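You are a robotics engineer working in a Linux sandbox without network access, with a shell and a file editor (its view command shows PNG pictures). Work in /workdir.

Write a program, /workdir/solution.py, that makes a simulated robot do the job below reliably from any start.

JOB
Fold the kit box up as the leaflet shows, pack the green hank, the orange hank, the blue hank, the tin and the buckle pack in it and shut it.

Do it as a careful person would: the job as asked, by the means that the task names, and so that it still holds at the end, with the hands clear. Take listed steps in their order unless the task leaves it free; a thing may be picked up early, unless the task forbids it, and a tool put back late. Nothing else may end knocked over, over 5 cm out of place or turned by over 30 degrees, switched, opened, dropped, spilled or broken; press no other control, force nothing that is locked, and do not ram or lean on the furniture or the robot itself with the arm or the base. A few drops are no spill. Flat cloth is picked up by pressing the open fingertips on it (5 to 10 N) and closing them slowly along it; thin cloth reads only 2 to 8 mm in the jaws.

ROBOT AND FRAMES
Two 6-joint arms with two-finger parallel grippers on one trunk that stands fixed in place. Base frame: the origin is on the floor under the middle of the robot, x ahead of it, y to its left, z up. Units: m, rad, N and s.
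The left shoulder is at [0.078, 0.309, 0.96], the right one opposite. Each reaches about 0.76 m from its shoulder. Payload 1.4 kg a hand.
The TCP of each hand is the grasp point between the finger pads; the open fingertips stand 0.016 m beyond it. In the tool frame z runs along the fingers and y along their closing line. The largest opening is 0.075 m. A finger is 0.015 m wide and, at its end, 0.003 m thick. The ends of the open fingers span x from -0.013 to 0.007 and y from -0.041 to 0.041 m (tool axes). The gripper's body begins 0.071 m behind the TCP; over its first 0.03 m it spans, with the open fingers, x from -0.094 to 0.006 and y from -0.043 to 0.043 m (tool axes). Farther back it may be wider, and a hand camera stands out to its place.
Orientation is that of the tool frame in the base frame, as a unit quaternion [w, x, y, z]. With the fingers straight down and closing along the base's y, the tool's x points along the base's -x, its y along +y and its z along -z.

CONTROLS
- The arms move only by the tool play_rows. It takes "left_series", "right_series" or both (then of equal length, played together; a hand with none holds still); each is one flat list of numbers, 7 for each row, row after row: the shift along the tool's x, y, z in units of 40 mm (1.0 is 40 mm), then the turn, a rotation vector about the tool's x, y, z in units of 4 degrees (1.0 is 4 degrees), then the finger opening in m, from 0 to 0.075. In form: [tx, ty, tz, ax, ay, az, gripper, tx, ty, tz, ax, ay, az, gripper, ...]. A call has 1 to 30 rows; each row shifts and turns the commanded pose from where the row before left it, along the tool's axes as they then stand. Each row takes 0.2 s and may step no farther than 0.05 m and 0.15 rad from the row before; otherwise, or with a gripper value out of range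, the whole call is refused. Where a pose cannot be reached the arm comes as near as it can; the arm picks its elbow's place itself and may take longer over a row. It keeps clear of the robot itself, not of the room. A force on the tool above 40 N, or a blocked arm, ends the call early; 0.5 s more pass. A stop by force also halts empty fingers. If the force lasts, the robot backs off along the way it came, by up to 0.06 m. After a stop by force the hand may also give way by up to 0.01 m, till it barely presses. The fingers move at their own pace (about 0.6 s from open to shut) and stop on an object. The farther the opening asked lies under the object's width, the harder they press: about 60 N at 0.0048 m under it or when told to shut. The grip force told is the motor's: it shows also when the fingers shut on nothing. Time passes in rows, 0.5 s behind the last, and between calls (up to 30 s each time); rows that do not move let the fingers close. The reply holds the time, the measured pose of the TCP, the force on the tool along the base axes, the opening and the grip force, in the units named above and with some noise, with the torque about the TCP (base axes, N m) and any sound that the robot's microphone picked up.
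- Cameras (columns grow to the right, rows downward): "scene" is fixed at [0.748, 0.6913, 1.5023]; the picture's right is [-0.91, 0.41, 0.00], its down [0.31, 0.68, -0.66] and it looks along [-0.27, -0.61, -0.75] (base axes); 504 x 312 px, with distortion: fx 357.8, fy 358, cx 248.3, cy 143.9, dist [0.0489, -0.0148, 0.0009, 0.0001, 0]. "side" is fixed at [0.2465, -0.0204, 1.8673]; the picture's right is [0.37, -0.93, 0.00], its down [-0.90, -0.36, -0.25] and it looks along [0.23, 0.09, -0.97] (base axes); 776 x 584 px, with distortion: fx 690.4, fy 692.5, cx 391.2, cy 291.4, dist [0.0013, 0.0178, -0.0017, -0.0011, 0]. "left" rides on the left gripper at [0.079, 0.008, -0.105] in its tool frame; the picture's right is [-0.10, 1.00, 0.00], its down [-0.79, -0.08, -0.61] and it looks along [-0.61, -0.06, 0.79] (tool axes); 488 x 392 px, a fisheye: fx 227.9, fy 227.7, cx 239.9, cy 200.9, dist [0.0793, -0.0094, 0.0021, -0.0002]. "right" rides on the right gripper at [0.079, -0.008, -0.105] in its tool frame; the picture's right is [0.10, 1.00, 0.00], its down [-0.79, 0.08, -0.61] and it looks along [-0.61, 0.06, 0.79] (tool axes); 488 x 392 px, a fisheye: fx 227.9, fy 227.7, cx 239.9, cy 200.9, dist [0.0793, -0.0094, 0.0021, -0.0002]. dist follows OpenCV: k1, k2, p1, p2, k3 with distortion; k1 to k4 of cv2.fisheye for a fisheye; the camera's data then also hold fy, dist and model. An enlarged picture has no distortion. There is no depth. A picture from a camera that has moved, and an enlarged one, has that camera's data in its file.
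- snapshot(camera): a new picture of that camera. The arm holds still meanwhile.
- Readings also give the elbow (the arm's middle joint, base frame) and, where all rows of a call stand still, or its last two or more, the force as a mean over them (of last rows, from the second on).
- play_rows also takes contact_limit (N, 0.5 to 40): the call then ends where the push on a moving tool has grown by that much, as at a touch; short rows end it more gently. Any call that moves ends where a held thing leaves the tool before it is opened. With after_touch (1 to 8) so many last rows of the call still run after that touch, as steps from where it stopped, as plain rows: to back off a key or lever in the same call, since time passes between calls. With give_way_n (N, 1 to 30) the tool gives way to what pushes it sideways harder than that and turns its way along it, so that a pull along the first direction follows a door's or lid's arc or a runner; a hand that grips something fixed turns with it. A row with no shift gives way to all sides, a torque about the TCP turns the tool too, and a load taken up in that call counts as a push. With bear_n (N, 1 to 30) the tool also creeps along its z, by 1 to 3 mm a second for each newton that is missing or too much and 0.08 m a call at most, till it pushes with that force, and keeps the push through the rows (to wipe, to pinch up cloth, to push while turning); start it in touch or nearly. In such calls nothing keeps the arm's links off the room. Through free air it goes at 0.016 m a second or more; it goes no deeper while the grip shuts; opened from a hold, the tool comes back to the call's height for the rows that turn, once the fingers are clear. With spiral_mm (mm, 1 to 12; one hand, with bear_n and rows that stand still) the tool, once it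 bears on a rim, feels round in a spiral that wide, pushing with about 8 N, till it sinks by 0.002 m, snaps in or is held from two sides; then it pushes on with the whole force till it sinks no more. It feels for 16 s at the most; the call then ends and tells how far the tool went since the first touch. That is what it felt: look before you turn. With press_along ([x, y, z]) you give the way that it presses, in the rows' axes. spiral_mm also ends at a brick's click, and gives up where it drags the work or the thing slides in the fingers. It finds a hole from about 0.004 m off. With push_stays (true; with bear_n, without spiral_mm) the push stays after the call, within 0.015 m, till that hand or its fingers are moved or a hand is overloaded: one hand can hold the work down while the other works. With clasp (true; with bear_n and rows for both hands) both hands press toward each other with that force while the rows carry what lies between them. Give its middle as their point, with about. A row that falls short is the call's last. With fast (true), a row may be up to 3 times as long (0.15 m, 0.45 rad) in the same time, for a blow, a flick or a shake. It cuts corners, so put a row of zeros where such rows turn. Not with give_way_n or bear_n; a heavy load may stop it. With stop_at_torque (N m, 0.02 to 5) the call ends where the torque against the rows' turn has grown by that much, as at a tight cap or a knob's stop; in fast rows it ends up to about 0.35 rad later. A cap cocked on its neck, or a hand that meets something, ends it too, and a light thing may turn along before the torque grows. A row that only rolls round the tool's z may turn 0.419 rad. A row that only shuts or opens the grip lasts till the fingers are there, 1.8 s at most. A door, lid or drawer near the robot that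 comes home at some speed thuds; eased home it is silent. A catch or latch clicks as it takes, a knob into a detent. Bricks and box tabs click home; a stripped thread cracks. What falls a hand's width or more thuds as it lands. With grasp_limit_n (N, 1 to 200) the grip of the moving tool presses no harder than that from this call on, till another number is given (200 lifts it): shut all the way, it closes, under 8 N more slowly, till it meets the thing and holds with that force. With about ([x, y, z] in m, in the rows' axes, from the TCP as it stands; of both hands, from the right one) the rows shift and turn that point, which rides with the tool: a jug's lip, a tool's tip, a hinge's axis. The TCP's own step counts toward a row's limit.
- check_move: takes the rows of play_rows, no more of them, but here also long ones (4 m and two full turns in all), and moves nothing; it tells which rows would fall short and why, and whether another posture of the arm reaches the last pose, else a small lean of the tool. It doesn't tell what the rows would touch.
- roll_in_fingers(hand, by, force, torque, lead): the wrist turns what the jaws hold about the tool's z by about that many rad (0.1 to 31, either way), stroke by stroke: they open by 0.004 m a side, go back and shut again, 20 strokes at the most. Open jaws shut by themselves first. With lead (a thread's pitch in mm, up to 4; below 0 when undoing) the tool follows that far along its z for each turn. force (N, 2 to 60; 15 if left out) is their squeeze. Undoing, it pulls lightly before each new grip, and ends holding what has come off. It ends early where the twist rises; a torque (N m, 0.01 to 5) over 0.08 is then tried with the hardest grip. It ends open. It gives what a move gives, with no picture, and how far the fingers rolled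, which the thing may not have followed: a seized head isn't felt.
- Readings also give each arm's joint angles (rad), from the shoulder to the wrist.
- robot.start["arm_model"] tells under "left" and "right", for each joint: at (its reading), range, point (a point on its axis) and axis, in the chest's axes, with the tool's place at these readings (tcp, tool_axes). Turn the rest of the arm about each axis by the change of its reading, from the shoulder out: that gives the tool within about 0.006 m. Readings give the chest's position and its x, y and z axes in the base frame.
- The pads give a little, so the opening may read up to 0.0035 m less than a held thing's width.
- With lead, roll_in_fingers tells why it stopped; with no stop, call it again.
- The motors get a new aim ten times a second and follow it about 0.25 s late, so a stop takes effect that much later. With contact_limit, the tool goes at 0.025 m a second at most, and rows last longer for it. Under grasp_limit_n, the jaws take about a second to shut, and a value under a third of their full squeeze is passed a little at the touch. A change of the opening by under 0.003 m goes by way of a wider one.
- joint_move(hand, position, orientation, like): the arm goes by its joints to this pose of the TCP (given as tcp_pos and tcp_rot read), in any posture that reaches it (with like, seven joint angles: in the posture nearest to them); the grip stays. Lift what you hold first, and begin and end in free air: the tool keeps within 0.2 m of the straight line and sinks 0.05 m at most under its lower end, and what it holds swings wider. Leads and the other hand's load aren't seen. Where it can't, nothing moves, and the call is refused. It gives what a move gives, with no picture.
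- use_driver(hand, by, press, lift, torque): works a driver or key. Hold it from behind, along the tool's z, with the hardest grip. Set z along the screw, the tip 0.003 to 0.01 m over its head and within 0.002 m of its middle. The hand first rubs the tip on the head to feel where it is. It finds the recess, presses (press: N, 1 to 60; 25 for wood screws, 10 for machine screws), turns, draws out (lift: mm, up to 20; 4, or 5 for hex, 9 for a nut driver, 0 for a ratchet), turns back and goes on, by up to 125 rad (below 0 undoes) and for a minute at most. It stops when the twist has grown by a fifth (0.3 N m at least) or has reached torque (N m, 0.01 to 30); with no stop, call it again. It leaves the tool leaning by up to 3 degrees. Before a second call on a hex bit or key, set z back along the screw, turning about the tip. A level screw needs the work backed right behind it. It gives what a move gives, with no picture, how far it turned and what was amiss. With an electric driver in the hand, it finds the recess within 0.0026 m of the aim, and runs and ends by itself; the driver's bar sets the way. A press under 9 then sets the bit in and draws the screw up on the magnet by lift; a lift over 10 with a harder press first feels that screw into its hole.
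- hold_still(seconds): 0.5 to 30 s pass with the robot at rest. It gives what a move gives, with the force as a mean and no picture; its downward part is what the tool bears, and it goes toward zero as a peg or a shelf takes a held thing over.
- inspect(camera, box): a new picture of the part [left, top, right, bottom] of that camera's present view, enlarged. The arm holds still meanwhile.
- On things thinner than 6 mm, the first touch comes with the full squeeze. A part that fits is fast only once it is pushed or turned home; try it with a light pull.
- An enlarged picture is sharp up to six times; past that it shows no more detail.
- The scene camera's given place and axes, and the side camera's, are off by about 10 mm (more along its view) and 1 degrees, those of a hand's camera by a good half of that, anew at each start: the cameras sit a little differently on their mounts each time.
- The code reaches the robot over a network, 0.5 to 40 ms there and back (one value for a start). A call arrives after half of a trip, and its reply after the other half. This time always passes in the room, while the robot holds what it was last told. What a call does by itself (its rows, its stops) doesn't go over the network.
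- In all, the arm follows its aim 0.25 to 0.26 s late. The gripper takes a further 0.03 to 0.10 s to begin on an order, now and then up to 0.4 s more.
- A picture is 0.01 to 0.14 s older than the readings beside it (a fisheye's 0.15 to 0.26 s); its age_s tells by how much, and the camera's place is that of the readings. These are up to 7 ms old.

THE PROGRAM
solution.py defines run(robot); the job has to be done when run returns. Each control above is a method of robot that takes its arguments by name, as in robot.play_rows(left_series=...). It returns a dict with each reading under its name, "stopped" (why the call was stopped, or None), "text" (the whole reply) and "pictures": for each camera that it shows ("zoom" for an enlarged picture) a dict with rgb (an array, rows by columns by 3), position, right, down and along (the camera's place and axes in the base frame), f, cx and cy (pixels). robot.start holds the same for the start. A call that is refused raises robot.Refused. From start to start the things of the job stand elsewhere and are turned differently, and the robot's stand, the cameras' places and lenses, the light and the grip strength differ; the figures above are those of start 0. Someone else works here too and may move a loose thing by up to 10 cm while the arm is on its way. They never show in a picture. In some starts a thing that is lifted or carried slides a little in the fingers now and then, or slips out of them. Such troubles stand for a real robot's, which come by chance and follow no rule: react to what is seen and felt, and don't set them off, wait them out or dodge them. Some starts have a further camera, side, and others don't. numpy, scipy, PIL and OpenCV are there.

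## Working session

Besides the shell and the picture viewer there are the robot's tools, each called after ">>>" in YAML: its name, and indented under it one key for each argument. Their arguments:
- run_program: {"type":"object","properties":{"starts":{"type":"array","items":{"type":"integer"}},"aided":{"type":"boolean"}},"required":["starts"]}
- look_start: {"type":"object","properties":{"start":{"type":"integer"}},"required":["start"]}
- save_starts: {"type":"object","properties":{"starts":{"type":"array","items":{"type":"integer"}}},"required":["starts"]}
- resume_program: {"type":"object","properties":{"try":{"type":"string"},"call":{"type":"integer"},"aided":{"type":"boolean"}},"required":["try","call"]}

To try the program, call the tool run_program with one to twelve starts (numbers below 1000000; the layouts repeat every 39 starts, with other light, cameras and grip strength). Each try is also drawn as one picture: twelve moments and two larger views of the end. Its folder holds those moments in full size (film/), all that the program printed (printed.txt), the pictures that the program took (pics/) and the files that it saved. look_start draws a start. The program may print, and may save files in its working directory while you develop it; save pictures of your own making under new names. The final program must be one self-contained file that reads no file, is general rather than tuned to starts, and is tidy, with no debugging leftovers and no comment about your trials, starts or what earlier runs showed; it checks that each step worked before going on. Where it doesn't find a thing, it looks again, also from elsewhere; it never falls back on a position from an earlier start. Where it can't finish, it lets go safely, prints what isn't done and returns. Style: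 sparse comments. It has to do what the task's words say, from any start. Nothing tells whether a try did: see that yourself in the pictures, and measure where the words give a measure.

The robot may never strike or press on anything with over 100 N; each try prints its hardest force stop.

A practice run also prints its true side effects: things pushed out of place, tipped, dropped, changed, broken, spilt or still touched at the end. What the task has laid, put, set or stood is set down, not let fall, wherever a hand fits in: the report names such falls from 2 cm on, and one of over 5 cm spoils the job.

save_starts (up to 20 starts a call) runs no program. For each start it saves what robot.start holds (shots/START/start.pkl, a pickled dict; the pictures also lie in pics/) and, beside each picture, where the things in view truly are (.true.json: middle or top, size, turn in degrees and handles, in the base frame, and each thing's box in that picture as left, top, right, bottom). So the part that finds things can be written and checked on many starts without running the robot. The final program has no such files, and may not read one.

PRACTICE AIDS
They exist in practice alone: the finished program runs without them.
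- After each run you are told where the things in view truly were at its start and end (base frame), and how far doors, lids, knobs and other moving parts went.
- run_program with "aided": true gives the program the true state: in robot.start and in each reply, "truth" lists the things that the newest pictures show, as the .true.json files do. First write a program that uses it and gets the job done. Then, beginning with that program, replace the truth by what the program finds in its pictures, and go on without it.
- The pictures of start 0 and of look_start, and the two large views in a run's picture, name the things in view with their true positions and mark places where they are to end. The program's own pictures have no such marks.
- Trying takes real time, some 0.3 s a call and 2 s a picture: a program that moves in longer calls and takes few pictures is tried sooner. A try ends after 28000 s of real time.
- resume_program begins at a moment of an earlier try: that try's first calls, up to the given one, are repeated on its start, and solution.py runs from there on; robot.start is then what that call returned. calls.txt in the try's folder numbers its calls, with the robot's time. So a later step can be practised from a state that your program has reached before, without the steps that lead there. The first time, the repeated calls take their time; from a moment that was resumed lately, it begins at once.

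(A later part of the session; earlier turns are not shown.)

>>> run_program:
  starts: [232,199,200,204,166,167,168,170]
  aided: true

```text
start 232: the program ran to its end; ended at 811 s after 573 calls; force stops 0; side effects: none; picture: runs/104_start232/film.png
truly, at the start (base frame, m): kit box middle [0.303, 0.04, 0.741], turned -12.0 degrees; green hank middle [0.458, -0.256, 0.75], turned -77.0 degrees; kit box inside top [0.304, 0.042, 0.743], turned -12.0 degrees; orange hank middle [0.222, -0.251, 0.75], turned -154.0 degrees; blue hank middle [0.337, 0.492, 0.75], turned 89.0 degrees; tin middle [0.348, -0.305, 0.749], turned -19.0 degrees; buckle pack middle [0.496, 0.39, 0.749], turned -66.0 degrees; kit box wall top middle [0.275, -0.095, 0.741], turned to -0.0 degrees (shut 90.0, open 0.0); kit box inner wall middle [0.269, -0.124, 0.741], turned to -0.0 degrees (shut 90.0, open 0.0); kit box front wall middle [0.281, -0.066, 0.741], turned to -0.0 degrees (shut 90.0, open 0.0); kit box right front ear middle [0.406, -0.092, 0.741], turned to -0.0 degrees (shut 90.0, open 0.0); kit box back wall middle [0.326, 0.146, 0.741], turned to -0.0 degrees (shut 90.0, open 0.0); kit box right side middle [0.429, 0.013, 0.741], turned to 0.0 degrees (shut 90.0, open 0.0); kit box left front ear middle [0.156, -0.039, 0.741], turned to -0.0 degrees (shut 90.0, open 0.0); kit box left back ear middle [0.201, 0.172, 0.741], turned to 0.0 degrees (shut 90.0, open 0.0); kit box lid middle [0.347, 0.247, 0.741], turned to 0.0 degrees (shut 90.0, open 0.0)
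truly, at the end (base frame, m): kit box middle [0.388, -0.067, 0.741], turned 4.0 degrees; green hank middle [0.326, -0.072, 0.753], turned 95.0 degrees; kit box inside top [0.388, -0.065, 0.743], turned 4.0 degrees; orange hank middle [0.357, -0.063, 0.753], turned -85.0 degrees; blue hank middle [0.386, -0.06, 0.753], turned -87.0 degrees; tin middle [0.442, -0.088, 0.752], turned 76.0 degrees; buckle pack middle [0.436, -0.03, 0.752], turned -86.0 degrees; kit box wall top middle [0.394, -0.145, 0.795], turned to 85.5 degrees (shut 90.0, open 0.0); kit box left front ear middle [0.322, -0.15, 0.767], turned to 89.6 degrees (shut 90.0, open 0.0); kit box front wall middle [0.394, -0.148, 0.768], turned to 89.5 degrees (shut 90.0, open 0.0); kit box inner wall middle [0.393, -0.141, 0.769], turned to 93.7 degrees (shut 90.0, open 0.0); kit box lid flap middle [0.393, -0.137, 0.766], turned to 85.1 degrees (shut 90.0, open 0.0); kit box left side middle [0.287, -0.074, 0.768], turned to 91.4 degrees (shut 90.0, open 0.0); kit box lid middle [0.387, -0.06, 0.791], turned to 94.7 degrees (shut 90.0, open 0.0); kit box left lid wing middle [0.291, -0.069, 0.771], turned to 90.9 degrees (shut 90.0, open 0.0); kit box right lid wing middle [0.481, -0.055, 0.771], turned to 99.0 degrees (shut 90.0, open 0.0)
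truly, parts that move: kit box wall top turns from 90 (shut) to 0 (open) degrees: -0 at the start, -0 to 87.9 on the way, 85.5 at the end; kit box inner wall turns from 90 (shut) to 0 (open) degrees: -0 at the start, -0 to 124 on the way, 93.7 at the end; kit box front wall turns from 90 (shut) to 0 (open) degrees: -0 at the start, -1.4 to 90.7 on the way, 89.5 at the end; kit box right front ear turns from 90 (shut) to 0 (open) degrees: -0 at the start, -75.2 to 172 on the way, 89.6 at the end; kit box back wall turns from 90 (shut) to 0 (open) degrees: -0 at the start, -2.1 to 90.6 on the way, 87.8 at the end; kit box right side turns from 90 (shut) to 0 (open) degrees: 0 at the start, 0 to 160 on the way, 90.3 at the end; kit box left front ear turns from 90 (shut) to 0 (open) degrees: -0 at the start, -69.9 to 172 on the way, 89.6 at the end; kit box left back ear turns from 90 (shut) to 0 (open) degrees: 0 at the start, -69.9 to 172 on the way, 89.8 at the end

start 199: the program ran to its end; ended at 853 s after 625 calls; force stops 1, the hardest at 40 N; side effects: none; picture: runs/104_start199/film.png
truly, at the start (base frame, m): kit box middle [0.457, 0.024, 0.741], turned 27.0 degrees; green hank middle [0.484, -0.23, 0.75], turned -146.0 degrees; kit box inside top [0.456, 0.026, 0.743], turned 27.0 degrees; orange hank middle [0.434, -0.341, 0.75], turned -73.0 degrees; blue hank middle [0.586, 0.444, 0.75], turned 99.0 degrees; tin middle [0.521, -0.387, 0.749], turned -58.0 degrees; buckle pack middle [0.694, 0.391, 0.749], turned 149.0 degrees; kit box left front ear middle [0.392, -0.13, 0.741], turned to -0.0 degrees (shut 90.0, open 0.0); kit box left side middle [0.343, -0.034, 0.741], turned to 0.0 degrees (shut 90.0, open 0.0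); cord end fuser plug middle [0.38, 0.653, 0.83], turned 180.0 degrees; kit box wall top middle [0.52, -0.099, 0.741], turned to -0.0 degrees (shut 90.0, open 0.0); kit box front wall middle [0.506, -0.072, 0.741], turned to -0.0 degrees (shut 90.0, open 0.0); kit box inner wall middle [0.533, -0.125, 0.741], turned to -0.0 degrees (shut 90.0, open 0.0); charging pad plug middle [0.1, 0.653, 0.83], turned 180.0 degrees; kit box lid flap middle [0.315, 0.3, 0.741], turned to 0.0 degrees (shut 90.0, open 0.0); kit box left back ear middle [0.294, 0.061, 0.741], turned to 0.0 degrees (shut 90.0, open 0.0)
truly, at the end (base frame, m): kit box middle [0.428, -0.061, 0.741], turned 4.0 degrees; green hank middle [0.357, -0.061, 0.753], turned -89.0 degrees; kit box inside top [0.428, -0.06, 0.743], turned 4.0 degrees; orange hank middle [0.398, -0.064, 0.753], turned 96.0 degrees; blue hank middle [0.433, -0.059, 0.753], turned -94.0 degrees; tin middle [0.481, -0.087, 0.752], turned 118.0 degrees; kit box wall top middle [0.433, -0.14, 0.795], turned to 85.8 degrees (shut 90.0, open 0.0); kit box front wall middle [0.433, -0.143, 0.768], turned to 89.5 degrees (shut 90.0, open 0.0); kit box inner wall middle [0.433, -0.136, 0.769], turned to 93.4 degrees (shut 90.0, open 0.0); kit box lid flap middle [0.432, -0.131, 0.766], turned to 85.1 degrees (shut 90.0, open 0.0); kit box left side middle [0.327, -0.068, 0.768], turned to 89.7 degrees (shut 90.0, open 0.0); kit box left lid wing middle [0.331, -0.063, 0.771], turned to 91.0 degrees (shut 90.0, open 0.0); kit box lid middle [0.428, -0.054, 0.791], turned to 94.7 degrees (shut 90.0, open 0.0); kit box left back ear middle [0.351, 0.012, 0.768], turned to 89.7 degrees (shut 90.0, open 0.0); cord end fuser plug middle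 [0.38, 0.653, 0.83], turned 180.0 degrees; kit box back wall middle [0.423, 0.021, 0.768], turned to 87.8 degrees (shut 90.0, open 0.0)
truly, parts that move: kit box left front ear turns from 90 (shut) to 0 (open) degrees: -0 at the start, -23.2 to 172 on the way, 89.6 at the end; kit box left side turns from 90 (shut) to 0 (open) degrees: 0 at the start, 0 to 146.4 on the way, 89.7 at the end; kit box wall top turns from 90 (shut) to 0 (open) degrees: -0 at the start, -0 to 87.8 on the way, 85.8 at the end; kit box front wall turns from 90 (shut) to 0 (open) degrees: -0 at the start, -2.2 to 90.7 on the way, 89.5 at the end; kit box inner wall turns from 90 (shut) to 0 (open) degrees: -0 at the start, -0.1 to 123.5 on the way, 93.4 at the end; kit box lid flap turns from 90 (shut) to 0 (open) degrees: 0 at the start, 0 to 123.1 on the way, 85.1 at the end; kit box left back ear turns from 90 (shut) to 0 (open) degrees: 0 at the start, -23.5 to 172 on the way, 89.7 at the end; kit box lid turns from 90 (shut) to 0 (open) degrees: -0 at the start, -6.6 to 94.7 on the way, 94.7 at the end

start 200: the program ran to its end; ended at 756 s after 549 calls; force stops 0; side effects: none; picture: runs/104_start200/film.png
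truly, at the start (base frame, m): kit box middle [0.456, -0.006, 0.741], turned 32.0 degrees; green hank middle [0.445, -0.262, 0.75], turned 174.0 degrees; kit box inside top [0.455, -0.005, 0.743], turned 32.0 degrees; orange hank middle [0.683, -0.222, 0.75], turned -101.0 degrees; blue hank middle [0.503, 0.492, 0.75], turned 86.0 degrees; tin middle [0.555, -0.308, 0.749], turned -31.0 degrees; buckle pack middle [0.393, 0.402, 0.749], turned 126.0 degrees; kit box left side middle [0.348, -0.075, 0.741], turned to 0.0 degrees (shut 90.0, open 0.0); kit box lid middle [0.343, 0.172, 0.741], turned to 0.0 degrees (shut 90.0, open 0.0); kit box left front ear middle [0.406, -0.166, 0.741], turned to -0.0 degrees (shut 90.0, open 0.0); kit box left lid wing middle [0.242, 0.112, 0.741], turned to 0.0 degrees (shut 90.0, open 0.0); kit box back wall middle [0.398, 0.085, 0.741], turned to -0.0 degrees (shut 90.0, open 0.0); kit box lid flap middle [0.29, 0.255, 0.741], turned to 0.0 degrees (shut 90.0, open 0.0); kit box left back ear middle [0.291, 0.016, 0.741], turned to 0.0 degrees (shut 90.0, open 0.0); kit box right lid wing middle [0.441, 0.238, 0.741], turned to 0.0 degrees (shut 90.0, open 0.0); kit box right back ear middle [0.507, 0.153, 0.741], turned to 0.0 degrees (shut 90.0, open 0.0)
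truly, at the end (base frame, m): kit box middle [0.4, -0.056, 0.741], turned -6.0 degrees; green hank middle [0.333, -0.046, 0.753], turned -91.0 degrees; kit box inside top [0.4, -0.054, 0.743], turned -6.0 degrees; orange hank middle [0.409, -0.057, 0.753], turned -94.0 degrees; blue hank middle [0.368, -0.041, 0.753], turned -100.0 degrees; tin middle [0.452, -0.091, 0.752], turned 55.0 degrees; buckle pack middle [0.457, -0.036, 0.752], turned 86.0 degrees; kit box wall top middle [0.392, -0.134, 0.795], turned to 86.7 degrees (shut 90.0, open 0.0); kit box left front ear middle [0.32, -0.127, 0.768], turned to 89.6 degrees (shut 90.0, open 0.0); kit box front wall middle [0.392, -0.137, 0.768], turned to 89.5 degrees (shut 90.0, open 0.0); kit box inner wall middle [0.392, -0.13, 0.769], turned to 92.5 degrees (shut 90.0, open 0.0); kit box lid flap middle [0.393, -0.126, 0.766], turned to 85.1 degrees (shut 90.0, open 0.0); kit box lid middle [0.4, -0.049, 0.791], turned to 94.6 degrees (shut 90.0, open 0.0); kit box left side middle [0.298, -0.046, 0.768], turned to 89.7 degrees (shut 90.0, open 0.0); kit box left lid wing middle [0.304, -0.042, 0.771], turned to 90.4 degrees (shut 90.0, open 0.0); kit box left back ear middle [0.335, 0.029, 0.768], turned to 89.7 degrees (shut 90.0, open 0.0)
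truly, parts that move: kit box left side turns from 90 (shut) to 0 (open) degrees: 0 at the start, 0 to 146.8 on the way, 89.7 at the end; kit box lid turns from 90 (shut) to 0 (open) degrees: 0 at the start, -7.4 to 94.7 on the way, 94.6 at the end; kit box left front ear turns from 90 (shut) to 0 (open) degrees: -0 at the start, -24.3 to 172 on the way, 89.6 at the end; kit box left lid wing turns from 90 (shut) to 0 (open) degrees: 0 at the start, 0 to 172 on the way, 90.4 at the end; kit box back wall turns from 90 (shut) to 0 (open) degrees: -0 at the start, -0.3 to 90.6 on the way, 87.8 at the end; kit box lid flap turns from 90 (shut) to 0 (open) degrees: 0 at the start, 0 to 114.9 on the way, 85.1 at the end; kit box left back ear turns from 90 (shut) to 0 (open) degrees: 0 at the start, -24.6 to 172 on the way, 89.7 at the end; kit box right lid wing turns from 90 (shut) to 0 (open) degrees: 0 at the start, 0 to 172 on the way, 100.1 at the end

start 204: the program ran to its end; ended at 258 s after 208 calls; force stops 1, the hardest at 40 N; side effects: buckle pack on the floor; picture: runs/104_start204/film.png
truly, at the start (base frame, m): kit box middle [0.47, -0.099, 0.741], turned -16.0 degrees; green hank middle [0.543, -0.424, 0.75], turned 61.0 degrees; kit box inside top [0.471, -0.098, 0.743], turned -16.0 degrees; orange hank middle [0.391, -0.457, 0.75], turned 7.0 degrees; blue hank middle [0.444, 0.323, 0.75], turned 86.0 degrees; tin middle [0.627, -0.296, 0.749], turned -49.0 degrees; buckle pack middle [0.378, 0.235, 0.749], turned 14.0 degrees; kit box left front ear middle [0.317, -0.167, 0.741], turned to -0.0 degrees (shut 90.0, open 0.0); kit box wall top middle [0.432, -0.232, 0.741], turned to -0.0 degrees (shut 90.0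, open 0.0); kit box inner wall middle [0.423, -0.26, 0.741], turned to -0.0 degrees (shut 90.0, open 0.0); kit box left back ear middle [0.378, 0.04, 0.741], turned to 0.0 degrees (shut 90.0, open 0.0); kit box front wall middle [0.44, -0.203, 0.741], turned to -0.0 degrees (shut 90.0, open 0.0); kit box left side middle [0.347, -0.063, 0.741], turned to 0.0 degrees (shut 90.0, open 0.0); kit box left lid wing middle [0.418, 0.14, 0.741], turned to 0.0 degrees (shut 90.0, open 0.0); kit box right front ear middle [0.563, -0.239, 0.741], turned to -0.0 degrees (shut 90.0, open 0.0); kit box back wall middle [0.501, 0.005, 0.741], turned to -0.0 degrees (shut 90.0, open 0.0)
truly, at the end (base frame, m): kit box middle [0.415, -0.038, 0.742], turned -1.0 degrees; green hank middle [0.543, -0.424, 0.75], turned 61.0 degrees; kit box inside top [0.415, -0.036, 0.743], turned -1.0 degrees; orange hank middle [0.391, -0.457, 0.75], turned 7.0 degrees; blue hank middle [0.437, 0.346, 0.75], turned 65.0 degrees; tin middle [0.627, -0.296, 0.749], turned -49.0 degrees; buckle pack middle [0.369, 0.29, 0.009], turned 6.0 degrees; kit box lid flap middle [0.417, 0.272, 0.742], turned to 0.0 degrees (shut 90.0, open 0.0); kit box inner wall middle [0.413, -0.201, 0.757], turned to 29.1 degrees (shut 90.0, open 0.0); kit box left lid wing middle [0.299, 0.178, 0.742], turned to 0.5 degrees (shut 90.0, open 0.0); kit box wall top middle [0.413, -0.176, 0.742], turned to 4.9 degrees (shut 90.0, open 0.0); kit box lid middle [0.417, 0.173, 0.741], turned to 0.5 degrees (shut 90.0, open 0.0); cord end fuser plug middle [0.38, 0.553, 0.83], turned 180.0 degrees; kit box left front ear middle [0.286, -0.144, 0.741], turned to 0.2 degrees (shut 90.0, open 0.0); kit box front wall middle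 [0.414, -0.146, 0.742], turned to 0.1 degrees (shut 90.0, open 0.0); kit box right front ear middle [0.525, -0.146, 0.766], turned to 0.1 degrees (shut 90.0, open 0.0)
truly, parts that move: kit box left front ear turns from 90 (shut) to 0 (open) degrees: -0 at the start, -1.5 to 0.2 on the way, 0.2 at the end; kit box wall top turns from 90 (shut) to 0 (open) degrees: -0 at the start, -0 to 9.1 on the way, 4.9 at the end; kit box inner wall turns from 90 (shut) to 0 (open) degrees: -0 at the start, -0 to 41.8 on the way, 29.1 at the end; kit box left back ear turns from 90 (shut) to 0 (open) degrees: 0 at the start, 0 to 1 on the way, 0.9 at the end; kit box front wall turns from 90 (shut) to 0 (open) degrees: -0 at the start, -2.3 to 1.5 on the way, 0.1 at the end; kit box left side turns from 90 (shut) to 0 (open) degrees: 0 at the start, -11.1 to 0.1 on the way, -1.1 at the end; kit box left lid wing turns from 90 (shut) to 0 (open) degrees: 0 at the start, 0 to 0.5 on the way, 0.5 at the end; kit box right front ear turns from 90 (shut) to 0 (open) degrees: -0 at the start, -0 to 0.1 on the way, 0.1 at the end

start 166: the program ran to its end; ended at 730 s after 567 calls; force stops 0; side effects: none; picture: runs/104_start166/film.png
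truly, at the start (base frame, m): kit box middle [0.41, -0.068, 0.741], turned 4.0 degrees; green hank middle [0.61, -0.254, 0.75], turned 169.0 degrees; kit box inside top [0.41, -0.066, 0.743], turned 4.0 degrees; orange hank middle [0.394, -0.451, 0.75], turned 175.0 degrees; blue hank middle [0.473, 0.386, 0.75], turned 14.0 degrees; tin middle [0.353, -0.39, 0.749], turned 160.0 degrees; buckle pack middle [0.289, 0.377, 0.749], turned -29.0 degrees; cord end fuser plug middle [0.28, 0.553, 0.83], turned 180.0 degrees; kit box left front ear middle [0.29, -0.185, 0.741], turned to -0.0 degrees (shut 90.0, open 0.0); kit box left side middle [0.282, -0.078, 0.741], turned to 0.0 degrees (shut 90.0, open 0.0); kit box front wall middle [0.418, -0.176, 0.741], turned to -0.0 degrees (shut 90.0, open 0.0); kit box wall top middle [0.42, -0.206, 0.741], turned to -0.0 degrees (shut 90.0, open 0.0); kit box inner wall middle [0.422, -0.235, 0.741], turned to -0.0 degrees (shut 90.0, open 0.0); cord end fuser cord middle [0.279, 0.641, 0.76]; kit box lid flap middle [0.386, 0.241, 0.741], turned to 0.0 degrees (shut 90.0, open 0.0); top right parts cabinet drawer middle [0.495, 0.665, 0.904], slid to 0.0 (shut 0.0, open 0.125)
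truly, at the end (base frame, m): kit box middle [0.424, -0.062, 0.741], turned -3.0 degrees; green hank middle [0.353, -0.061, 0.753], turned -91.0 degrees; kit box inside top [0.424, -0.06, 0.743], turned -3.0 degrees; orange hank middle [0.39, -0.053, 0.753], turned -91.0 degrees; blue hank middle [0.426, -0.059, 0.753], turned -100.0 degrees; tin middle [0.476, -0.089, 0.752], turned -112.0 degrees; buckle pack middle [0.473, -0.029, 0.752], turned 68.0 degrees; kit box wall top middle [0.42, -0.141, 0.795], turned to 86.5 degrees (shut 90.0, open 0.0); kit box left front ear middle [0.348, -0.137, 0.768], turned to 89.6 degrees (shut 90.0, open 0.0); kit box front wall middle [0.42, -0.144, 0.768], turned to 89.5 degrees (shut 90.0, open 0.0); kit box inner wall middle [0.42, -0.137, 0.769], turned to 92.7 degrees (shut 90.0, open 0.0); kit box lid flap middle [0.421, -0.132, 0.766], turned to 85.2 degrees (shut 90.0, open 0.0); cord end fuser plug middle [0.28, 0.553, 0.83], turned 180.0 degrees; kit box lid middle [0.424, -0.055, 0.791], turned to 94.6 degrees (shut 90.0, open 0.0); kit box left side middle [0.322, -0.057, 0.768], turned to 89.7 degrees (shut 90.0, open 0.0); kit box left lid wing middle [0.328, -0.053, 0.771], turned to 90.6 degrees (shut 90.0, open 0.0)
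truly, parts that move: kit box left front ear turns from 90 (shut) to 0 (open) degrees: -0 at the start, -44.2 to 172 on the way, 89.6 at the end; kit box left side turns from 90 (shut) to 0 (open) degrees: 0 at the start, 0 to 152.7 on the way, 89.7 at the end; kit box front wall turns from 90 (shut) to 0 (open) degrees: -0 at the start, -1.8 to 91 on the way, 89.5 at the end; kit box wall top turns from 90 (shut) to 0 (open) degrees: -0 at the start, -0 to 87.8 on the way, 86.5 at the end; kit box inner wall turns from 90 (shut) to 0 (open) degrees: -0 at the start, -0 to 122.6 on the way, 92.7 at the end; kit box lid flap turns from 90 (shut) to 0 (open) degrees: 0 at the start, 0 to 124.6 on the way, 85.2 at the end; top right parts cabinet drawer slides from 0 (shut) to 125 (open) mm: 0 at the start, 0 to 0 on the way, 0 at the end; kit box lid turns from 90 (shut) to 0 (open) degrees: 0 at the start, -10.6 to 94.7 on the way, 94.6 at the end

start 167: the program ran to its end; ended at 791 s after 586 calls; force stops 0; side effects: none; picture: runs/104_start167/film.png
truly, at the start (base frame, m): kit box middle [0.423, 0.011, 0.741], turned -23.0 degrees; green hank middle [0.299, -0.314, 0.75], turned 92.0 degrees; kit box inside top [0.424, 0.013, 0.743], turned -23.0 degrees; orange hank middle [0.384, -0.265, 0.75], turned -150.0 degrees; blue hank middle [0.351, 0.385, 0.75], turned 11.0 degrees; tin middle [0.526, -0.322, 0.749], turned 110.0 degrees; buckle pack middle [0.628, 0.419, 0.749], turned 51.0 degrees; cord end fuser plug middle [0.33, 0.603, 0.83], turned 180.0 degrees; kit box inner wall middle [0.357, -0.142, 0.741], turned to -0.0 degrees (shut 90.0, open 0.0); kit box wall top middle [0.369, -0.115, 0.741], turned to -0.0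 degrees (shut 90.0, open 0.0); kit box front wall middle [0.38, -0.088, 0.741], turned to -0.0 degrees (shut 90.0, open 0.0); kit box left front ear middle [0.263, -0.037, 0.741], turned to -0.0 degrees (shut 90.0, open 0.0); cord end fuser cord middle [0.329, 0.691, 0.76]; kit box left side middle [0.306, 0.062, 0.741], turned to 0.0 degrees (shut 90.0, open 0.0); top right parts cabinet drawer middle [0.545, 0.715, 0.904], slid to 0.0 (shut 0.0, open 0.125); kit box right front ear middle [0.498, -0.138, 0.741], turned to -0.0 degrees (shut 90.0, open 0.0)
truly, at the end (base frame, m): kit box middle [0.424, -0.052, 0.741], turned -1.0 degrees; green hank middle [0.354, -0.047, 0.753], turned -91.0 degrees; kit box inside top [0.424, -0.051, 0.743], turned -1.0 degrees; orange hank middle [0.391, -0.045, 0.753], turned -88.0 degrees; blue hank middle [0.433, -0.054, 0.753], turned -90.0 degrees; tin middle [0.476, -0.086, 0.752], turned 110.0 degrees; buckle pack middle [0.486, -0.018, 0.752], turned -3.0 degrees; kit box wall top middle [0.422, -0.131, 0.795], turned to 86.6 degrees (shut 90.0, open 0.0); kit box left front ear middle [0.35, -0.129, 0.768], turned to 89.6 degrees (shut 90.0, open 0.0); kit box front wall middle [0.422, -0.134, 0.768], turned to 89.5 degrees (shut 90.0, open 0.0); kit box inner wall middle [0.422, -0.127, 0.769], turned to 92.6 degrees (shut 90.0, open 0.0); kit box lid flap middle [0.422, -0.122, 0.766], turned to 85.1 degrees (shut 90.0, open 0.0); cord end fuser plug middle [0.33, 0.603, 0.83], turned 180.0 degrees; kit box left side middle [0.322, -0.05, 0.768], turned to 89.7 degrees (shut 90.0, open 0.0); kit box left lid wing middle [0.327, -0.046, 0.771], turned to 90.3 degrees (shut 90.0, open 0.0); kit box lid middle [0.424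, -0.045, 0.791], turned to 94.7 degrees (shut 90.0, open 0.0)
truly, parts that move: kit box inner wall turns from 90 (shut) to 0 (open) degrees: -0 at the start, -0 to 122.9 on the way, 92.6 at the end; kit box wall top turns from 90 (shut) to 0 (open) degrees: -0 at the start, -0 to 87.9 on the way, 86.6 at the end; kit box front wall turns from 90 (shut) to 0 (open) degrees: -0 at the start, -1.9 to 90.6 on the way, 89.5 at the end; kit box left front ear turns from 90 (shut) to 0 (open) degrees: -0 at the start, -30.8 to 172 on the way, 89.6 at the end; kit box left side turns from 90 (shut) to 0 (open) degrees: 0 at the start, 0 to 149.1 on the way, 89.7 at the end; top right parts cabinet drawer slides from 0 (shut) to 125 (open) mm: 0 at the start, 0 to 0 on the way, 0 at the end; kit box right front ear turns from 90 (shut) to 0 (open) degrees: -0 at the start, -37.5 to 172 on the way, 89.6 at the end; kit box left lid wing turns from 90 (shut) to 0 (open) degrees: 0 at the start, 0 to 172 on the way, 90.3 at the end

start 168: the program ran to its end; ended at 706 s after 500 calls; force stops 0; side effects: none; picture: runs/104_start168/film.png
truly, at the start (base frame, m): kit box middle [0.45, -0.138, 0.741], turned 12.0 degrees; green hank middle [0.353, -0.415, 0.75], turned -113.0 degrees; kit box inside top [0.45, -0.136, 0.743], turned 12.0 degrees; orange hank middle [0.637, -0.359, 0.75], turned -97.0 degrees; blue hank middle [0.525, 0.328, 0.75], turned 59.0 degrees; tin middle [0.432, -0.438, 0.749], turned 148.0 degrees; buckle pack middle [0.601, 0.227, 0.749], turned -122.0 degrees; cord end fuser plug middle [0.38, 0.503, 0.83], turned 180.0 degrees; charging pad plug middle [0.1, 0.503, 0.83], turned 180.0 degrees; kit box left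 front ear middle [0.348, -0.27, 0.741], turned to -0.0 degrees (shut 90.0, open 0.0); kit box left side middle [0.325, -0.165, 0.741], turned to 0.0 degrees (shut 90.0, open 0.0); cord end fuser cord middle [0.379, 0.591, 0.76]; kit box front wall middle [0.474, -0.244, 0.741], turned to -0.0 degrees (shut 90.0, open 0.0); kit box wall top middle [0.48, -0.273, 0.741], turned to -0.0 degrees (shut 90.0, open 0.0); kit box left back ear middle [0.302, -0.06, 0.741], turned to 0.0 degrees (shut 90.0, open 0.0); kit box inner wall middle [0.486, -0.301, 0.741], turned to -0.0 degrees (shut 90.0, open 0.0)
truly, at the end (base frame, m): kit box middle [0.409, -0.072, 0.741], turned 7.0 degrees; green hank middle [0.34, -0.076, 0.753], turned -84.0 degrees; kit box inside top [0.409, -0.071, 0.743], turned 7.0 degrees; orange hank middle [0.377, -0.079, 0.753], turned -81.0 degrees; blue hank middle [0.407, -0.067, 0.753], turned -88.0 degrees; tin middle [0.463, -0.093, 0.752], turned -56.0 degrees; buckle pack middle [0.458, -0.039, 0.752], turned 96.0 degrees; cord end fuser plug middle [0.38, 0.503, 0.83], turned 180.0 degrees; kit box left front ear middle [0.347, -0.159, 0.768], turned to 89.6 degrees (shut 90.0, open 0.0); kit box wall top middle [0.418, -0.15, 0.795], turned to 85.6 degrees (shut 90.0, open 0.0); kit box front wall middle [0.419, -0.154, 0.768], turned to 89.5 degrees (shut 90.0, open 0.0); kit box inner wall middle [0.418, -0.147, 0.769], turned to 93.6 degrees (shut 90.0, open 0.0); kit box lid flap middle [0.417, -0.142, 0.766], turned to 85.1 degrees (shut 90.0, open 0.0); kit box left side middle [0.308, -0.085, 0.768], turned to 89.7 degrees (shut 90.0, open 0.0); kit box left lid wing middle [0.312, -0.08, 0.771], turned to 90.2 degrees (shut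 90.0, open 0.0); kit box lid middle [0.408, -0.065, 0.791], turned to 94.6 degrees (shut 90.0, open 0.0)
truly, parts that move: kit box left front ear turns from 90 (shut) to 0 (open) degrees: -0 at the start, -70.3 to 172 on the way, 89.6 at the end; kit box left side turns from 90 (shut) to 0 (open) degrees: 0 at the start, 0 to 158.5 on the way, 89.7 at the end; kit box front wall turns from 90 (shut) to 0 (open) degrees: -0 at the start, -2.2 to 90.6 on the way, 89.5 at the end; kit box wall top turns from 90 (shut) to 0 (open) degrees: -0 at the start, -0 to 87 on the way, 85.6 at the end; kit box left back ear turns from 90 (shut) to 0 (open) degrees: 0 at the start, -70.3 to 172 on the way, 89.7 at the end; kit box inner wall turns from 90 (shut) to 0 (open) degrees: -0 at the start, -0 to 123.4 on the way, 93.6 at the end; kit box lid flap turns from 90 (shut) to 0 (open) degrees: -0 at the start, -0 to 117.7 on the way, 85.1 at the end; kit box lid turns from 90 (shut) to 0 (open) degrees: -0 at the start, -6.9 to 94.6 on the way, 94.6 at the end

start 170: the program ran to its end; ended at 750 s after 570 calls; force stops 0; side effects: none; picture: runs/104_start170/film.png
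truly, at the start (base frame, m): kit box middle [0.416, 0.004, 0.741], turned 27.0 degrees; green hank middle [0.336, -0.29, 0.75], turned 24.0 degrees; kit box inside top [0.416, 0.005, 0.743], turned 27.0 degrees; orange hank middle [0.511, -0.325, 0.75], turned 138.0 degrees; blue hank middle [0.453, 0.424, 0.75], turned 62.0 degrees; tin middle [0.319, -0.41, 0.749], turned -175.0 degrees; buckle pack middle [0.568, 0.413, 0.749], turned -43.0 degrees; kit box left front ear middle [0.35, -0.15, 0.741], turned to -0.0 degrees (shut 90.0, open 0.0); kit box left side middle [0.302, -0.054, 0.741], turned to 0.0 degrees (shut 90.0, open 0.0); kit box back wall middle [0.368, 0.101, 0.741], turned to -0.0 degrees (shut 90.0, open 0.0); kit box lid middle [0.322, 0.193, 0.741], turned to -0.0 degrees (shut 90.0, open 0.0); kit box front wall middle [0.465, -0.093, 0.741], turned to -0.0 degrees (shut 90.0, open 0.0); kit box left lid wing middle [0.215, 0.143, 0.741], turned to 0.0 degrees (shut 90.0, open 0.0); kit box left back ear middle [0.254, 0.042, 0.741], turned to 0.0 degrees (shut 90.0, open 0.0); kit box wall top middle [0.478, -0.12, 0.741], turned to -0.0 degrees (shut 90.0, open 0.0); kit box inner wall middle [0.492, -0.146, 0.741], turned to -0.0 degrees (shut 90.0, open 0.0)
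truly, at the end (base frame, m): kit box middle [0.413, -0.038, 0.741], turned 0.0 degrees; green hank middle [0.346, -0.036, 0.753], turned 89.0 degrees; kit box inside top [0.413, -0.036, 0.743], turned 0.0 degrees; orange hank middle [0.381, -0.038, 0.753], turned -85.0 degrees; blue hank middle [0.419, -0.03, 0.753], turned -95.0 degrees; tin middle [0.464, -0.06, 0.752], turned -84.0 degrees; buckle pack middle [0.469, -0.008, 0.752], turned -90.0 degrees; kit box wall top middle [0.412, -0.117, 0.795], turned to 85.7 degrees (shut 90.0, open 0.0); kit box left front ear middle [0.34, -0.116, 0.768], turned to 89.6 degrees (shut 90.0, open 0.0); kit box front wall middle [0.412, -0.12, 0.768], turned to 89.5 degrees (shut 90.0, open 0.0); kit box inner wall middle [0.412, -0.113, 0.769], turned to 93.5 degrees (shut 90.0, open 0.0); kit box lid flap middle [0.412, -0.108, 0.766], turned to 85.1 degrees (shut 90.0, open 0.0); cord end fuser plug middle [0.33, 0.603, 0.83], turned 180.0 degrees; kit box left back ear middle [0.341, 0.041, 0.768], turned to 89.7 degrees (shut 90.0, open 0.0); kit box back wall middle [0.413, 0.045, 0.768], turned to 87.8 degrees (shut 90.0, open 0.0); kit box left side middle [0.311, -0.037, 0.768], turned to 89.7 degrees (shut 90.0, open 0.0)
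truly, parts that move: kit box left front ear turns from 90 (shut) to 0 (open) degrees: -0 at the start, -67.8 to 172 on the way, 89.6 at the end; kit box left side turns from 90 (shut) to 0 (open) degrees: 0 at the start, 0 to 157.7 on the way, 89.7 at the end; kit box back wall turns from 90 (shut) to 0 (open) degrees: -0 at the start, -1.3 to 90.6 on the way, 87.8 at the end; kit box lid turns from 90 (shut) to 0 (open) degrees: -0 at the start, -5.4 to 94.7 on the way, 94.7 at the end; kit box front wall turns from 90 (shut) to 0 (open) degrees: -0 at the start, -2.5 to 90.6 on the way, 89.5 at the end; kit box left lid wing turns from 90 (shut) to 0 (open) degrees: 0 at the start, 0 to 172 on the way, 90.7 at the end; kit box left back ear turns from 90 (shut) to 0 (open) degrees: 0 at the start, -65.6 to 172 on the way, 89.7 at the end; kit box wall top turns from 90 (shut) to 0 (open) degrees: -0 at the start, -0 to 87 on the way, 85.7 at the end
```

```bash
cd /workdir; python3 dev/sm.py 104; cat /tmp/d_all.txt | cut -c1-200; python3 dev/cl.py 104_start204/ 0 260 | cut -c1-260 | head -90
```

```text
104_start166 bent[sss]53#48 <TROUBLE raise the right side the robot is in its own way@78> rs[ssSo]120#104 ls[sso]174#144 lfe[tw]199#164 rfe[tw]228#188 <TROUBLE fold the left back ear in the robot is in its own way@228> lbe[tw]267#224 <TROUBLE fold the right back ear in the robot is in its own way@267> rbe[Stw]309#261 lifte[L]332#275 <stop@346  row 3 (right hand): the held thing left the tool> tray[RR]386#312 lw[ssso]447#353 <TROUBLE raise the right wing the robot is in its own way@477> <TROUBLE raise the right wing the robot is in its own way@477> rw[sso]503#391 flap[sso]552#423 raise[U]572#437 gh[p]597#457 oh[p]619#475 bh[p]641#494 tin[p]662#512 bp[p]685#531 packe[]687#535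 <ALL DONE@727> D end 730 

104_start167 bent[ssss]68#57 <TROUBLE raise the right side the robot is in its own way@120> rs[Sssso]151#118 ls[ssso]218#165 lfe[tw]243#185 rfe[tw]275#209 lbe[tw]311#237 rbe[tw]342#261 lifte[L]366#275 <TROUBLE close the front wall no way to reach the front wall with both hands@366> tray[SR]420#306 lw[sssso]501#361 rw[sso]550#394 flap[sso]598#426 raise[U]618#440 gh[p]644#459 oh[p]665#477 tin[ppp]699#511 bp[p]722#530 bh[p]745#550 packe[]748#554 <ALL DONE@788> D end 791 

104_start168 bent[sss]54#48 rs[Ssso]122#95 ls[sso]183#137 lfe[tw]214#161 rfe[tw]246#185 lbe[tw]285#213 rbe[tw]316#237 lifte[L]340#251 tray[R]379#274 lw[so]418#297 rw[Ssso]478#337 flap[sso]525#369 raise[U]546#383 gh[p]568#400 oh[p]590#416 bh[p]614#433 tin[p]636#449 bp[p]659#466 packe[]661#470 <ALL DONE@701> D end 705 

104_start170 bent[ssss]74#69 rs[Ssso]137#114 ls[sssso]215#171 lfe[tw]245#195 rfe[tw]277#219 lbe[tw]315#247 rbe[tw]345#271 lifte[L]368#285 tray[R]398#304 lw[sssSo]469#353 <TROUBLE raise the right wing the robot is in its own way@496> rw[sso]522#391 flap[sso]568#423 raise[U]589#437 gh[p]611#454 oh[p]632#470 bh[p]655#489 tin[p]684#518 bp[p]705#536 packe[]708#540 <ALL DONE@747> D end 750 

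104_start199 bent[ssss]66#57 rs[Sssso]149#114 <stop@158  row 8 (right hand):  40 N > ls[so]194#145 lfe[tw]220#165 rfe[tw]251#189 lbe[tw]288#217 rbe[tw]314#237 lifte[L]338#251 tray[R]369#270 <stop@396  row 11 (right hand): the arm was blocked (hand on something outside)> <TROUBLE raise the left wing stopped in row 11 (right hand): the arm was blocked (hand on something outside); t@396> <stop@396  row 11 (right hand): the arm was blocked (hand on something outside)> <TROUBLE raise the left wing stopped in row 11 (right hand): the arm was blocked (hand on something outside); t@396> lw[sso]459#340 <TROUBLE raise the right wing the robot is in its own way@497> <TROUBLE raise the right wing the robot is in its own way@497> rw[Sssoo]541#401 flap[sso]588#433 raise[U]609#447 gh[p]633#465 oh[p]658#484 bh[p]684#501 tin[p]709#519 bp[p]733#536 packe[]734#540 <ALL DONE@849> DD end 853 

104_start200 bent[ssss]66#57 rs[Ssssoo]159#121 ls[so]199#151 lfe[tw]225#171 rfe[tw]251#191 lbe[tw]281#215 rbe[tw]313#239 lifte[L]338#253 <TROUBLE close the front wall no way to reach the front wall with both hands@338> tray[SoR]410#296 lw[sso]458#328 rw[sso]506#360 flap[sso]554#392 raise[U]575#406 gh[p]598#424 bh[ppp]644#461 tin[p]666#479 bp[p]688#496 oh[p]710#513 packe[]712#517 <ALL DONE@753> D end 756 

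104_start204 bent[ssss]67#57 <stop@101  row 10 (right hand):  40 N > rs[Ssso]131#99 ls[sSo]187#135 <GAVE UP could not fold the left front ear in@252> ttttt end 258 

104_start232 bent[ssss]70#57 rs[Ssso]138#106 <TROUBLE raise the left side no way to reach the left side@138> <TROUBLE raise the left side the robot is in its own way@175> ls[SsSso]216#164 lfe[tw]246#188 rfe[tw]278#212 lbe[tw]316#240 rbe[tw]347#264 lifte[oL]388#290 tray[R]428#313 <TROUBLE raise the left wing the robot is in its own way@444> <TROUBLE raise the left wing the robot is in its own way@444> <TROUBLE raise the left wing the robot is in its own way@444> <TROUBLE raise the left wing the robot is in its own way@444> <TROUBLE raise the left wing the robot is in its own way@444> lw[sSso]532#368 rw[sso]581#400 flap[sso]628#432 raise[U]648#446 gh[p]675#465 oh[p]696#482 bh[p]721#501 tin[p]742#519 bp[p]764#537 packe[]767#541 <ALL DONE@807> D end 811 

0 ok home [410. -40.   0.] t 530 cpu 20 []
1 ok home [415. -20.   3.] t 533 cpu 21 []
2 ok home [420. -40.   0.] t 534 cpu 31 []
3 ok home [410. -60.   0.] t 533 cpu 22 []
4 ok home [415.   0.   3.] t 533 cpu 29 []
5 ok home [410. -20.   0.] t 529 cpu 23 []
6 ok home [390.  40. 171.] t 549 cpu 30 ['raise the right wing no way to reach the right wing']
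7 ok home [410.   0.   0.] t 535 cpu 23 []
8 ok home [405. -40.   6.] t 537 cpu 25 []
9 ok home [410. -40.   0.] t 783 cpu 49 ['pack the things no clear way for the left hand']
10 ok home [410. -40.   0.] t 525 cpu 24 []
11 ok home [415.   0.   0.] t 535 cpu 25 []
12 ok home [405. -40.   6.] t 539 cpu 26 []
13 ok home [ 400.   60. -183.] t 552 cpu 26 []
14 ok home [410. -20.   0.] t 530 cpu 20 []
15 ok home [410. -60.  -3.] t 528 cpu 22 []
16 ok home [410. -40.   0.] t 527 cpu 26 []
17 ok home [410. -80.   3.] t 531 cpu 31 []
18 ok home [410. -80.   3.] t 533 cpu 34 []
19 ok home [415. -40.  -6.] t 529 cpu 28 []
20 ok home [410. -40.   0.] t 558 cpu 40 ['close the front wall no way to reach the front wall with both hands']
21 ok home [415. -40.   0.] t 526 cpu 30 []
22 ok home [410. -80.   3.] t 532 cpu 38 []
23 ok home [415. -60.  -3.] t 529 cpu 33 []
24 ok home [410. -40.   3.] t 556 cpu 35 []
25 ok home [405. -40.   3.] t 540 cpu 31 []
26 ok home [400. -20.  -6.] t 527 cpu 34 []
27 ok home [410. -20.   0.] t 530 cpu 35 []
28 ok home [410. -60.   0.] t 529 cpu 33 []
29 ok home [415.   0.   0.] t 536 cpu 33 []
30 ok home [415. -60.  -3.] t 535 cpu 30 []
31 ok home [405. -40.   0.] t 532 cpu 29 []
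32 ok home [ 450.   40. -180.] t 564 cpu 34 ['close the front wall no way to reach the front wall with both hands', 'raise the left side no way to reach the left side', 'raise the right side no way to
33 ok home [410. -40.   0.] t 534 cpu 29 []
34 ok home [400. -60.   0.] t 536 cpu 29 []
35 ok home [405.  20.   0.] t 542 cpu 28 []
36 ok home [415.  80. 186.] t 528 cpu 26 []
37 ok home [390.   0.   3.] t 546 cpu 33 ['raise the left side no way to reach the left side']
38 ok home [410. -40.   0.] t 528 cpu 27 []
/workdir/runs/104_start204/
spot green hank 0.9 [ 0.545 -0.428] 60
spot orange hank 0.88 [ 0.389 -0.46 ] 6
spot blue hank 1.03 [0.447 0.324] 84
spot buckle pack 0.99 [0.381 0.238] 15
spot tin 1.0 [ 0.625 -0.298] 0
table [ 0.295 -0.534 0.9  0.468] leaflet [ 0.72 -0.072] 2 home [ 0.41 -0.04  6.283] [('gree', 0.9, 0.545, -0.428), ('oran', 0.88, 0.389, -0.46), ('blue', 1.03, 0.447, 0.324), ('buck', 0.99, 0.381, 0.238), ('tin', 1.0, 0.625, -0.29
 stroke wall top flip -1 lean 0 tilt 34 along 0 pin 9.5 shut 7.1
24 gripped R tip -2 -161 -1 miss 2 2 2 F 0 -1 23 w 66.7 g 14 {} @47,-0.101,-16,0
 look 3 right 0.99 {T=5 I=5} [471 -102 343]
30 after R tip 1 -160 82 miss -1 1 0 F 1 1 -2 w 74.9 g 0 {I=7 T=4} @47,-0.1,-16,0
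 stroke inner wall flip -1 lean 20 tilt 48 along 0 pin 3.0 shut 4.0
36 gripped R tip -9 -170 -1 miss 9 4 2 F 0 -1 25 w 51.8 g 9 {T=2 F=-2} @47,-0.102,-16,0
 look 5 right 1.00 {T=3 I=20} [472 -104 343]
42 after R tip -0 -172 84 miss -0 -0 -2 F -1 1 -2 w 75.1 g 0 {I=20 T=5} @47,-0.102,-16,0
 stroke inner wall flip -1 lean 20 tilt 48 along 0 pin 3.0 shut 4.0
48 gripped R tip -9 -167 1 miss 9 2 3 F 0 -2 26 w 50.5 g 12 {T=2} @47,-0.102,-16,0
 look 7 right 1.00 {I=28} [472 -104 343]
54 after R tip -0 -174 84 miss 0 -1 -2 F 1 0 -2 w 74.9 g 0 {I=26 T=5} @47,-0.102,-16,0
 look 8 right 1.00 {T=1} [472 -104 343]
 stroke inner wall flip -1 lean 20 tilt 48 along 0 pin 3.0 shut 4.0
60 gripped R tip -9 -165 1 miss 9 2 3 F -2 -1 25 w 48.1 g 10 {I=28 T=2} @47,-0.102,-16,0
 look 9 right 1.00 {I=34} [473 -104 343]
67 after R tip -0 -175 82 miss -0 0 0 F -1 -1 -2 w 74.6 g 0 {I=31 T=4} @47,-0.102,-16,0
67 KEEP bent L tip -259 366 215 miss 1 -1 -1 F 2 2 0 w 74.9 g 0 R tip -0 -175 82 miss -0 0 0 F -1 -1 -2 w 74.6 g 0 {} @47,-0.102,-16,0
slide right 1.2313128555472501 (0, 1, 0, 52) [ 0.41 -0.04  6.283]
76 slid R tip -32 -108 29 miss 1 -3 -2 F -4 -1 1 w 2.2 g 51 {I=41 T=9 F=2} @414,-0.037,-1,0
 look 12 right 0.58 {} [415 -36 359]
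78 placed R tip -0 -199 69 miss -0 1 0 F -1 0 -2 w 65.9 g 0 {I=35} @414,-0.037,-1,0
 look 13 right 0.67 {} [416 -36 359]
 stroke right side flip -1 lean 20 tilt 34 along -1 pin 15.0 shut 11.3
86 gripped R tip 119 -56 -2 miss 2 1 3 F 4 2 22 w 67.4 g 13 {} @416,-0.037,-1,0
 look 14 right 0.73 {Rs=2} [418 -36 359]
92 after R tip 120 -57 80 miss -0 0 3 F 1 -0 -2 w 74.6 g 0 {} @416,-0.037,-1,0
 look 15 right 0.98 {I=40} [419 -36 359]
 stroke right side flip 1 lean 20 tilt 34 along -1 pin 15.0 shut 11.2
101 gripped R tip 119 -58 -2 miss 1 3 3 F -0 -1 22 w 65.3 g 12 {} @418,-0.038,0,0
WHY ['', 'stopped in row 10 (right hand): the force on the tool passed its limit at 40 N ']
stopped 
104 stop L tip -92 355 215 miss 0 -0 -0 F -0 1 1 w 74.9 g 0 R tip 115 -55 22 miss -0 0 0 F 0 -0 1 w 53.4 g 0 {Rs=18 T=5 I=30} @416,-0.037,-1,0
 look 16 right 0.83 {Rs=20} [419 -39 358]
112 after R tip 122 -63 109 miss 2 1 7 F 3 1 -0 w 73.5 g 0 {} @415,-0.037,-1,0
overfold right side 151 right 0.89 -1 [ 0.259 -0.  -0.966] 1
122 push 153 R tip 70 -60 18 miss -2 5 7 F 8 0 5 w 0.0 g 38 {Rs=120} @396,-0.033,-7,0
128 over 153 L tip -6 117 -0 miss 8 -4 3 F 1 0 19 w 0.0 g 40 R tip 69 -60 18 miss -2 5 7 F 8 -0 5 w 0.0 g 39 {} @396,-0.033,-7,0
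 look 19 right 0.11 {Rs=86 Rfe=-22 Rbe=-22} [416 -36 359]
131 after R tip 144 -56 82 miss -1 1 3 F 2 1 -1 w 0.0 g 38 heard: thud {Rs=69} @396,-0.033,-7,0
131 KEEP right side L tip -6 117 -0 miss 8 -4 3 F 0 -1 20 w 0.0 g 40 R tip 144 -56 82 miss -1 1 3 F 2 1 -1 w 0.0 g 38 heard: thud {} @396,-0.033,-7,0
 look 21 right 0.09 {} [416 -36 359]
 stroke left side flip 1 lean 0 tilt 34 along -1 pin 15.0 shut 11.3
142 gripped R tip -118 -57 1 miss -2 2 1 F -1 -2 24 w 57.0 g 6 {Ls=-11} @396,-0.032,-7,0
 look 22 right 0.52 {Ls=50 Rs=74 Rbe=-4} [398 -30 354]
148 after R tip -99 -69 84 miss 0 -1 -2 F -0 -1 -2 w 74.7 g 0 {Lfe=-2} @394,-0.032,-7,0
 look 23 left 0.84 {I=37 Ls=59 Rs=70 Rbe=1} [395 -31 353]
slide right 0.6435261490208336 ('right side', 0, -1, 20) [ 0.41 -0.04  6.283]
 look 24 right 0.52 {} [394 -31 353]
162 slid R tip 125 7 32 miss 2 1 -0 F -8 -4 1 w 2.0 g 52 {Rs=89} @417,-0.036,0,0
 look 25 right 0.44 {} [412 -39 360]
165 placed R tip 111 -20 81 miss -1 1 2 F 3 2 -2 w 39.9 g 0 {Rs=69} @416,-0.037,0,0
 look 26 left 0.76 {Ls=66} [416 -36 360]
 look 27 right 0.34 {} [416 -36 360]
overfold left side 151 right 0.76 -1 [ 0. 0. -1.] 1
179 push 169 R tip -47 -62 12 miss -23 7 11 F -3 -1 1 w 0.1 g 39 {} @416,-0.037,0,0
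185 over 169 L tip 19 47 -1 miss 1 -2 4 F 1 -1 19 w 0.0 g 40 R tip -47 -62 12 miss -23 7 11 F -3 -1 1 w 0.1 g 39 {} @416,-0.037,0,0
 look 28 right 0.47 {Ls=95 Lfe=-22 Lbe=-22} [416 -36 360]
187 after R tip -138 -57 82 miss -1 2 -0 F -0 -1 -2 w 0.1 g 39 {} @416,-0.037,0,0
187 KEEP left side L tip 19 47 -1 miss 1 -2 4 F 1 -1 20 w 0.0 g 40 R tip -138 -57 82 miss -1 2 -0 F -0 -1 -2 w 0.1 g 39 {} @416,-0.037,0,0
 look 30 right 0.39 {} [416 -36 360]
gauge left front ear -54 25
 look 31 right 0.49 {Lfe=-54} [416 -36 360]
left front ear right (-1, 0, 0)
 look 32 right 0.18 {} [416 -36 360]
gauge left front ear -69 10
 look 33 right 0.57 {Ls=98 Lfe=-68 Rs=68} [418 -33 359]
left front ear right (-1, 0, 0)
199 twist R tip -86 -90 33 miss 0 2 1 F -3 -3 2 w 41.9 g 0 {} @416,-0.037,0,0
gauge left front ear -66 7
gauge left front ear -66 9
 look 34 right 0.36 {Lfe=34} [418 -33 359]
204 ear left R tip -97 -98 108 miss -1 2 -0 F 0 0 -2 w 54.8 g 0 {} @416,-0.037,0,0
 look 35 left 0.83 {Ls=52 Lbe=-6} [416 -35 359]
 look 36 left 0.83 {I=35 Lfe=-9} [416 -36 359]
 look 38 right 0.42 {} [416 -35 359]
gauge left front ear 15 4
gauge left front ear 3 25
 look 39 right 0.82 {Ls=5 Lfe=2 Rs=64} [416 -34 359]
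left front ear right (-1, 0, 0)
227 twist R tip -143 -86 19 miss -1 0 -1 F 1 -1 -2 w 31.8 g 0 {Ls=-1} @415,-0.037,0,0
gauge left front ear -3 59
 look 40 right 0.66 {Ls=3} [416 -36 359]
```

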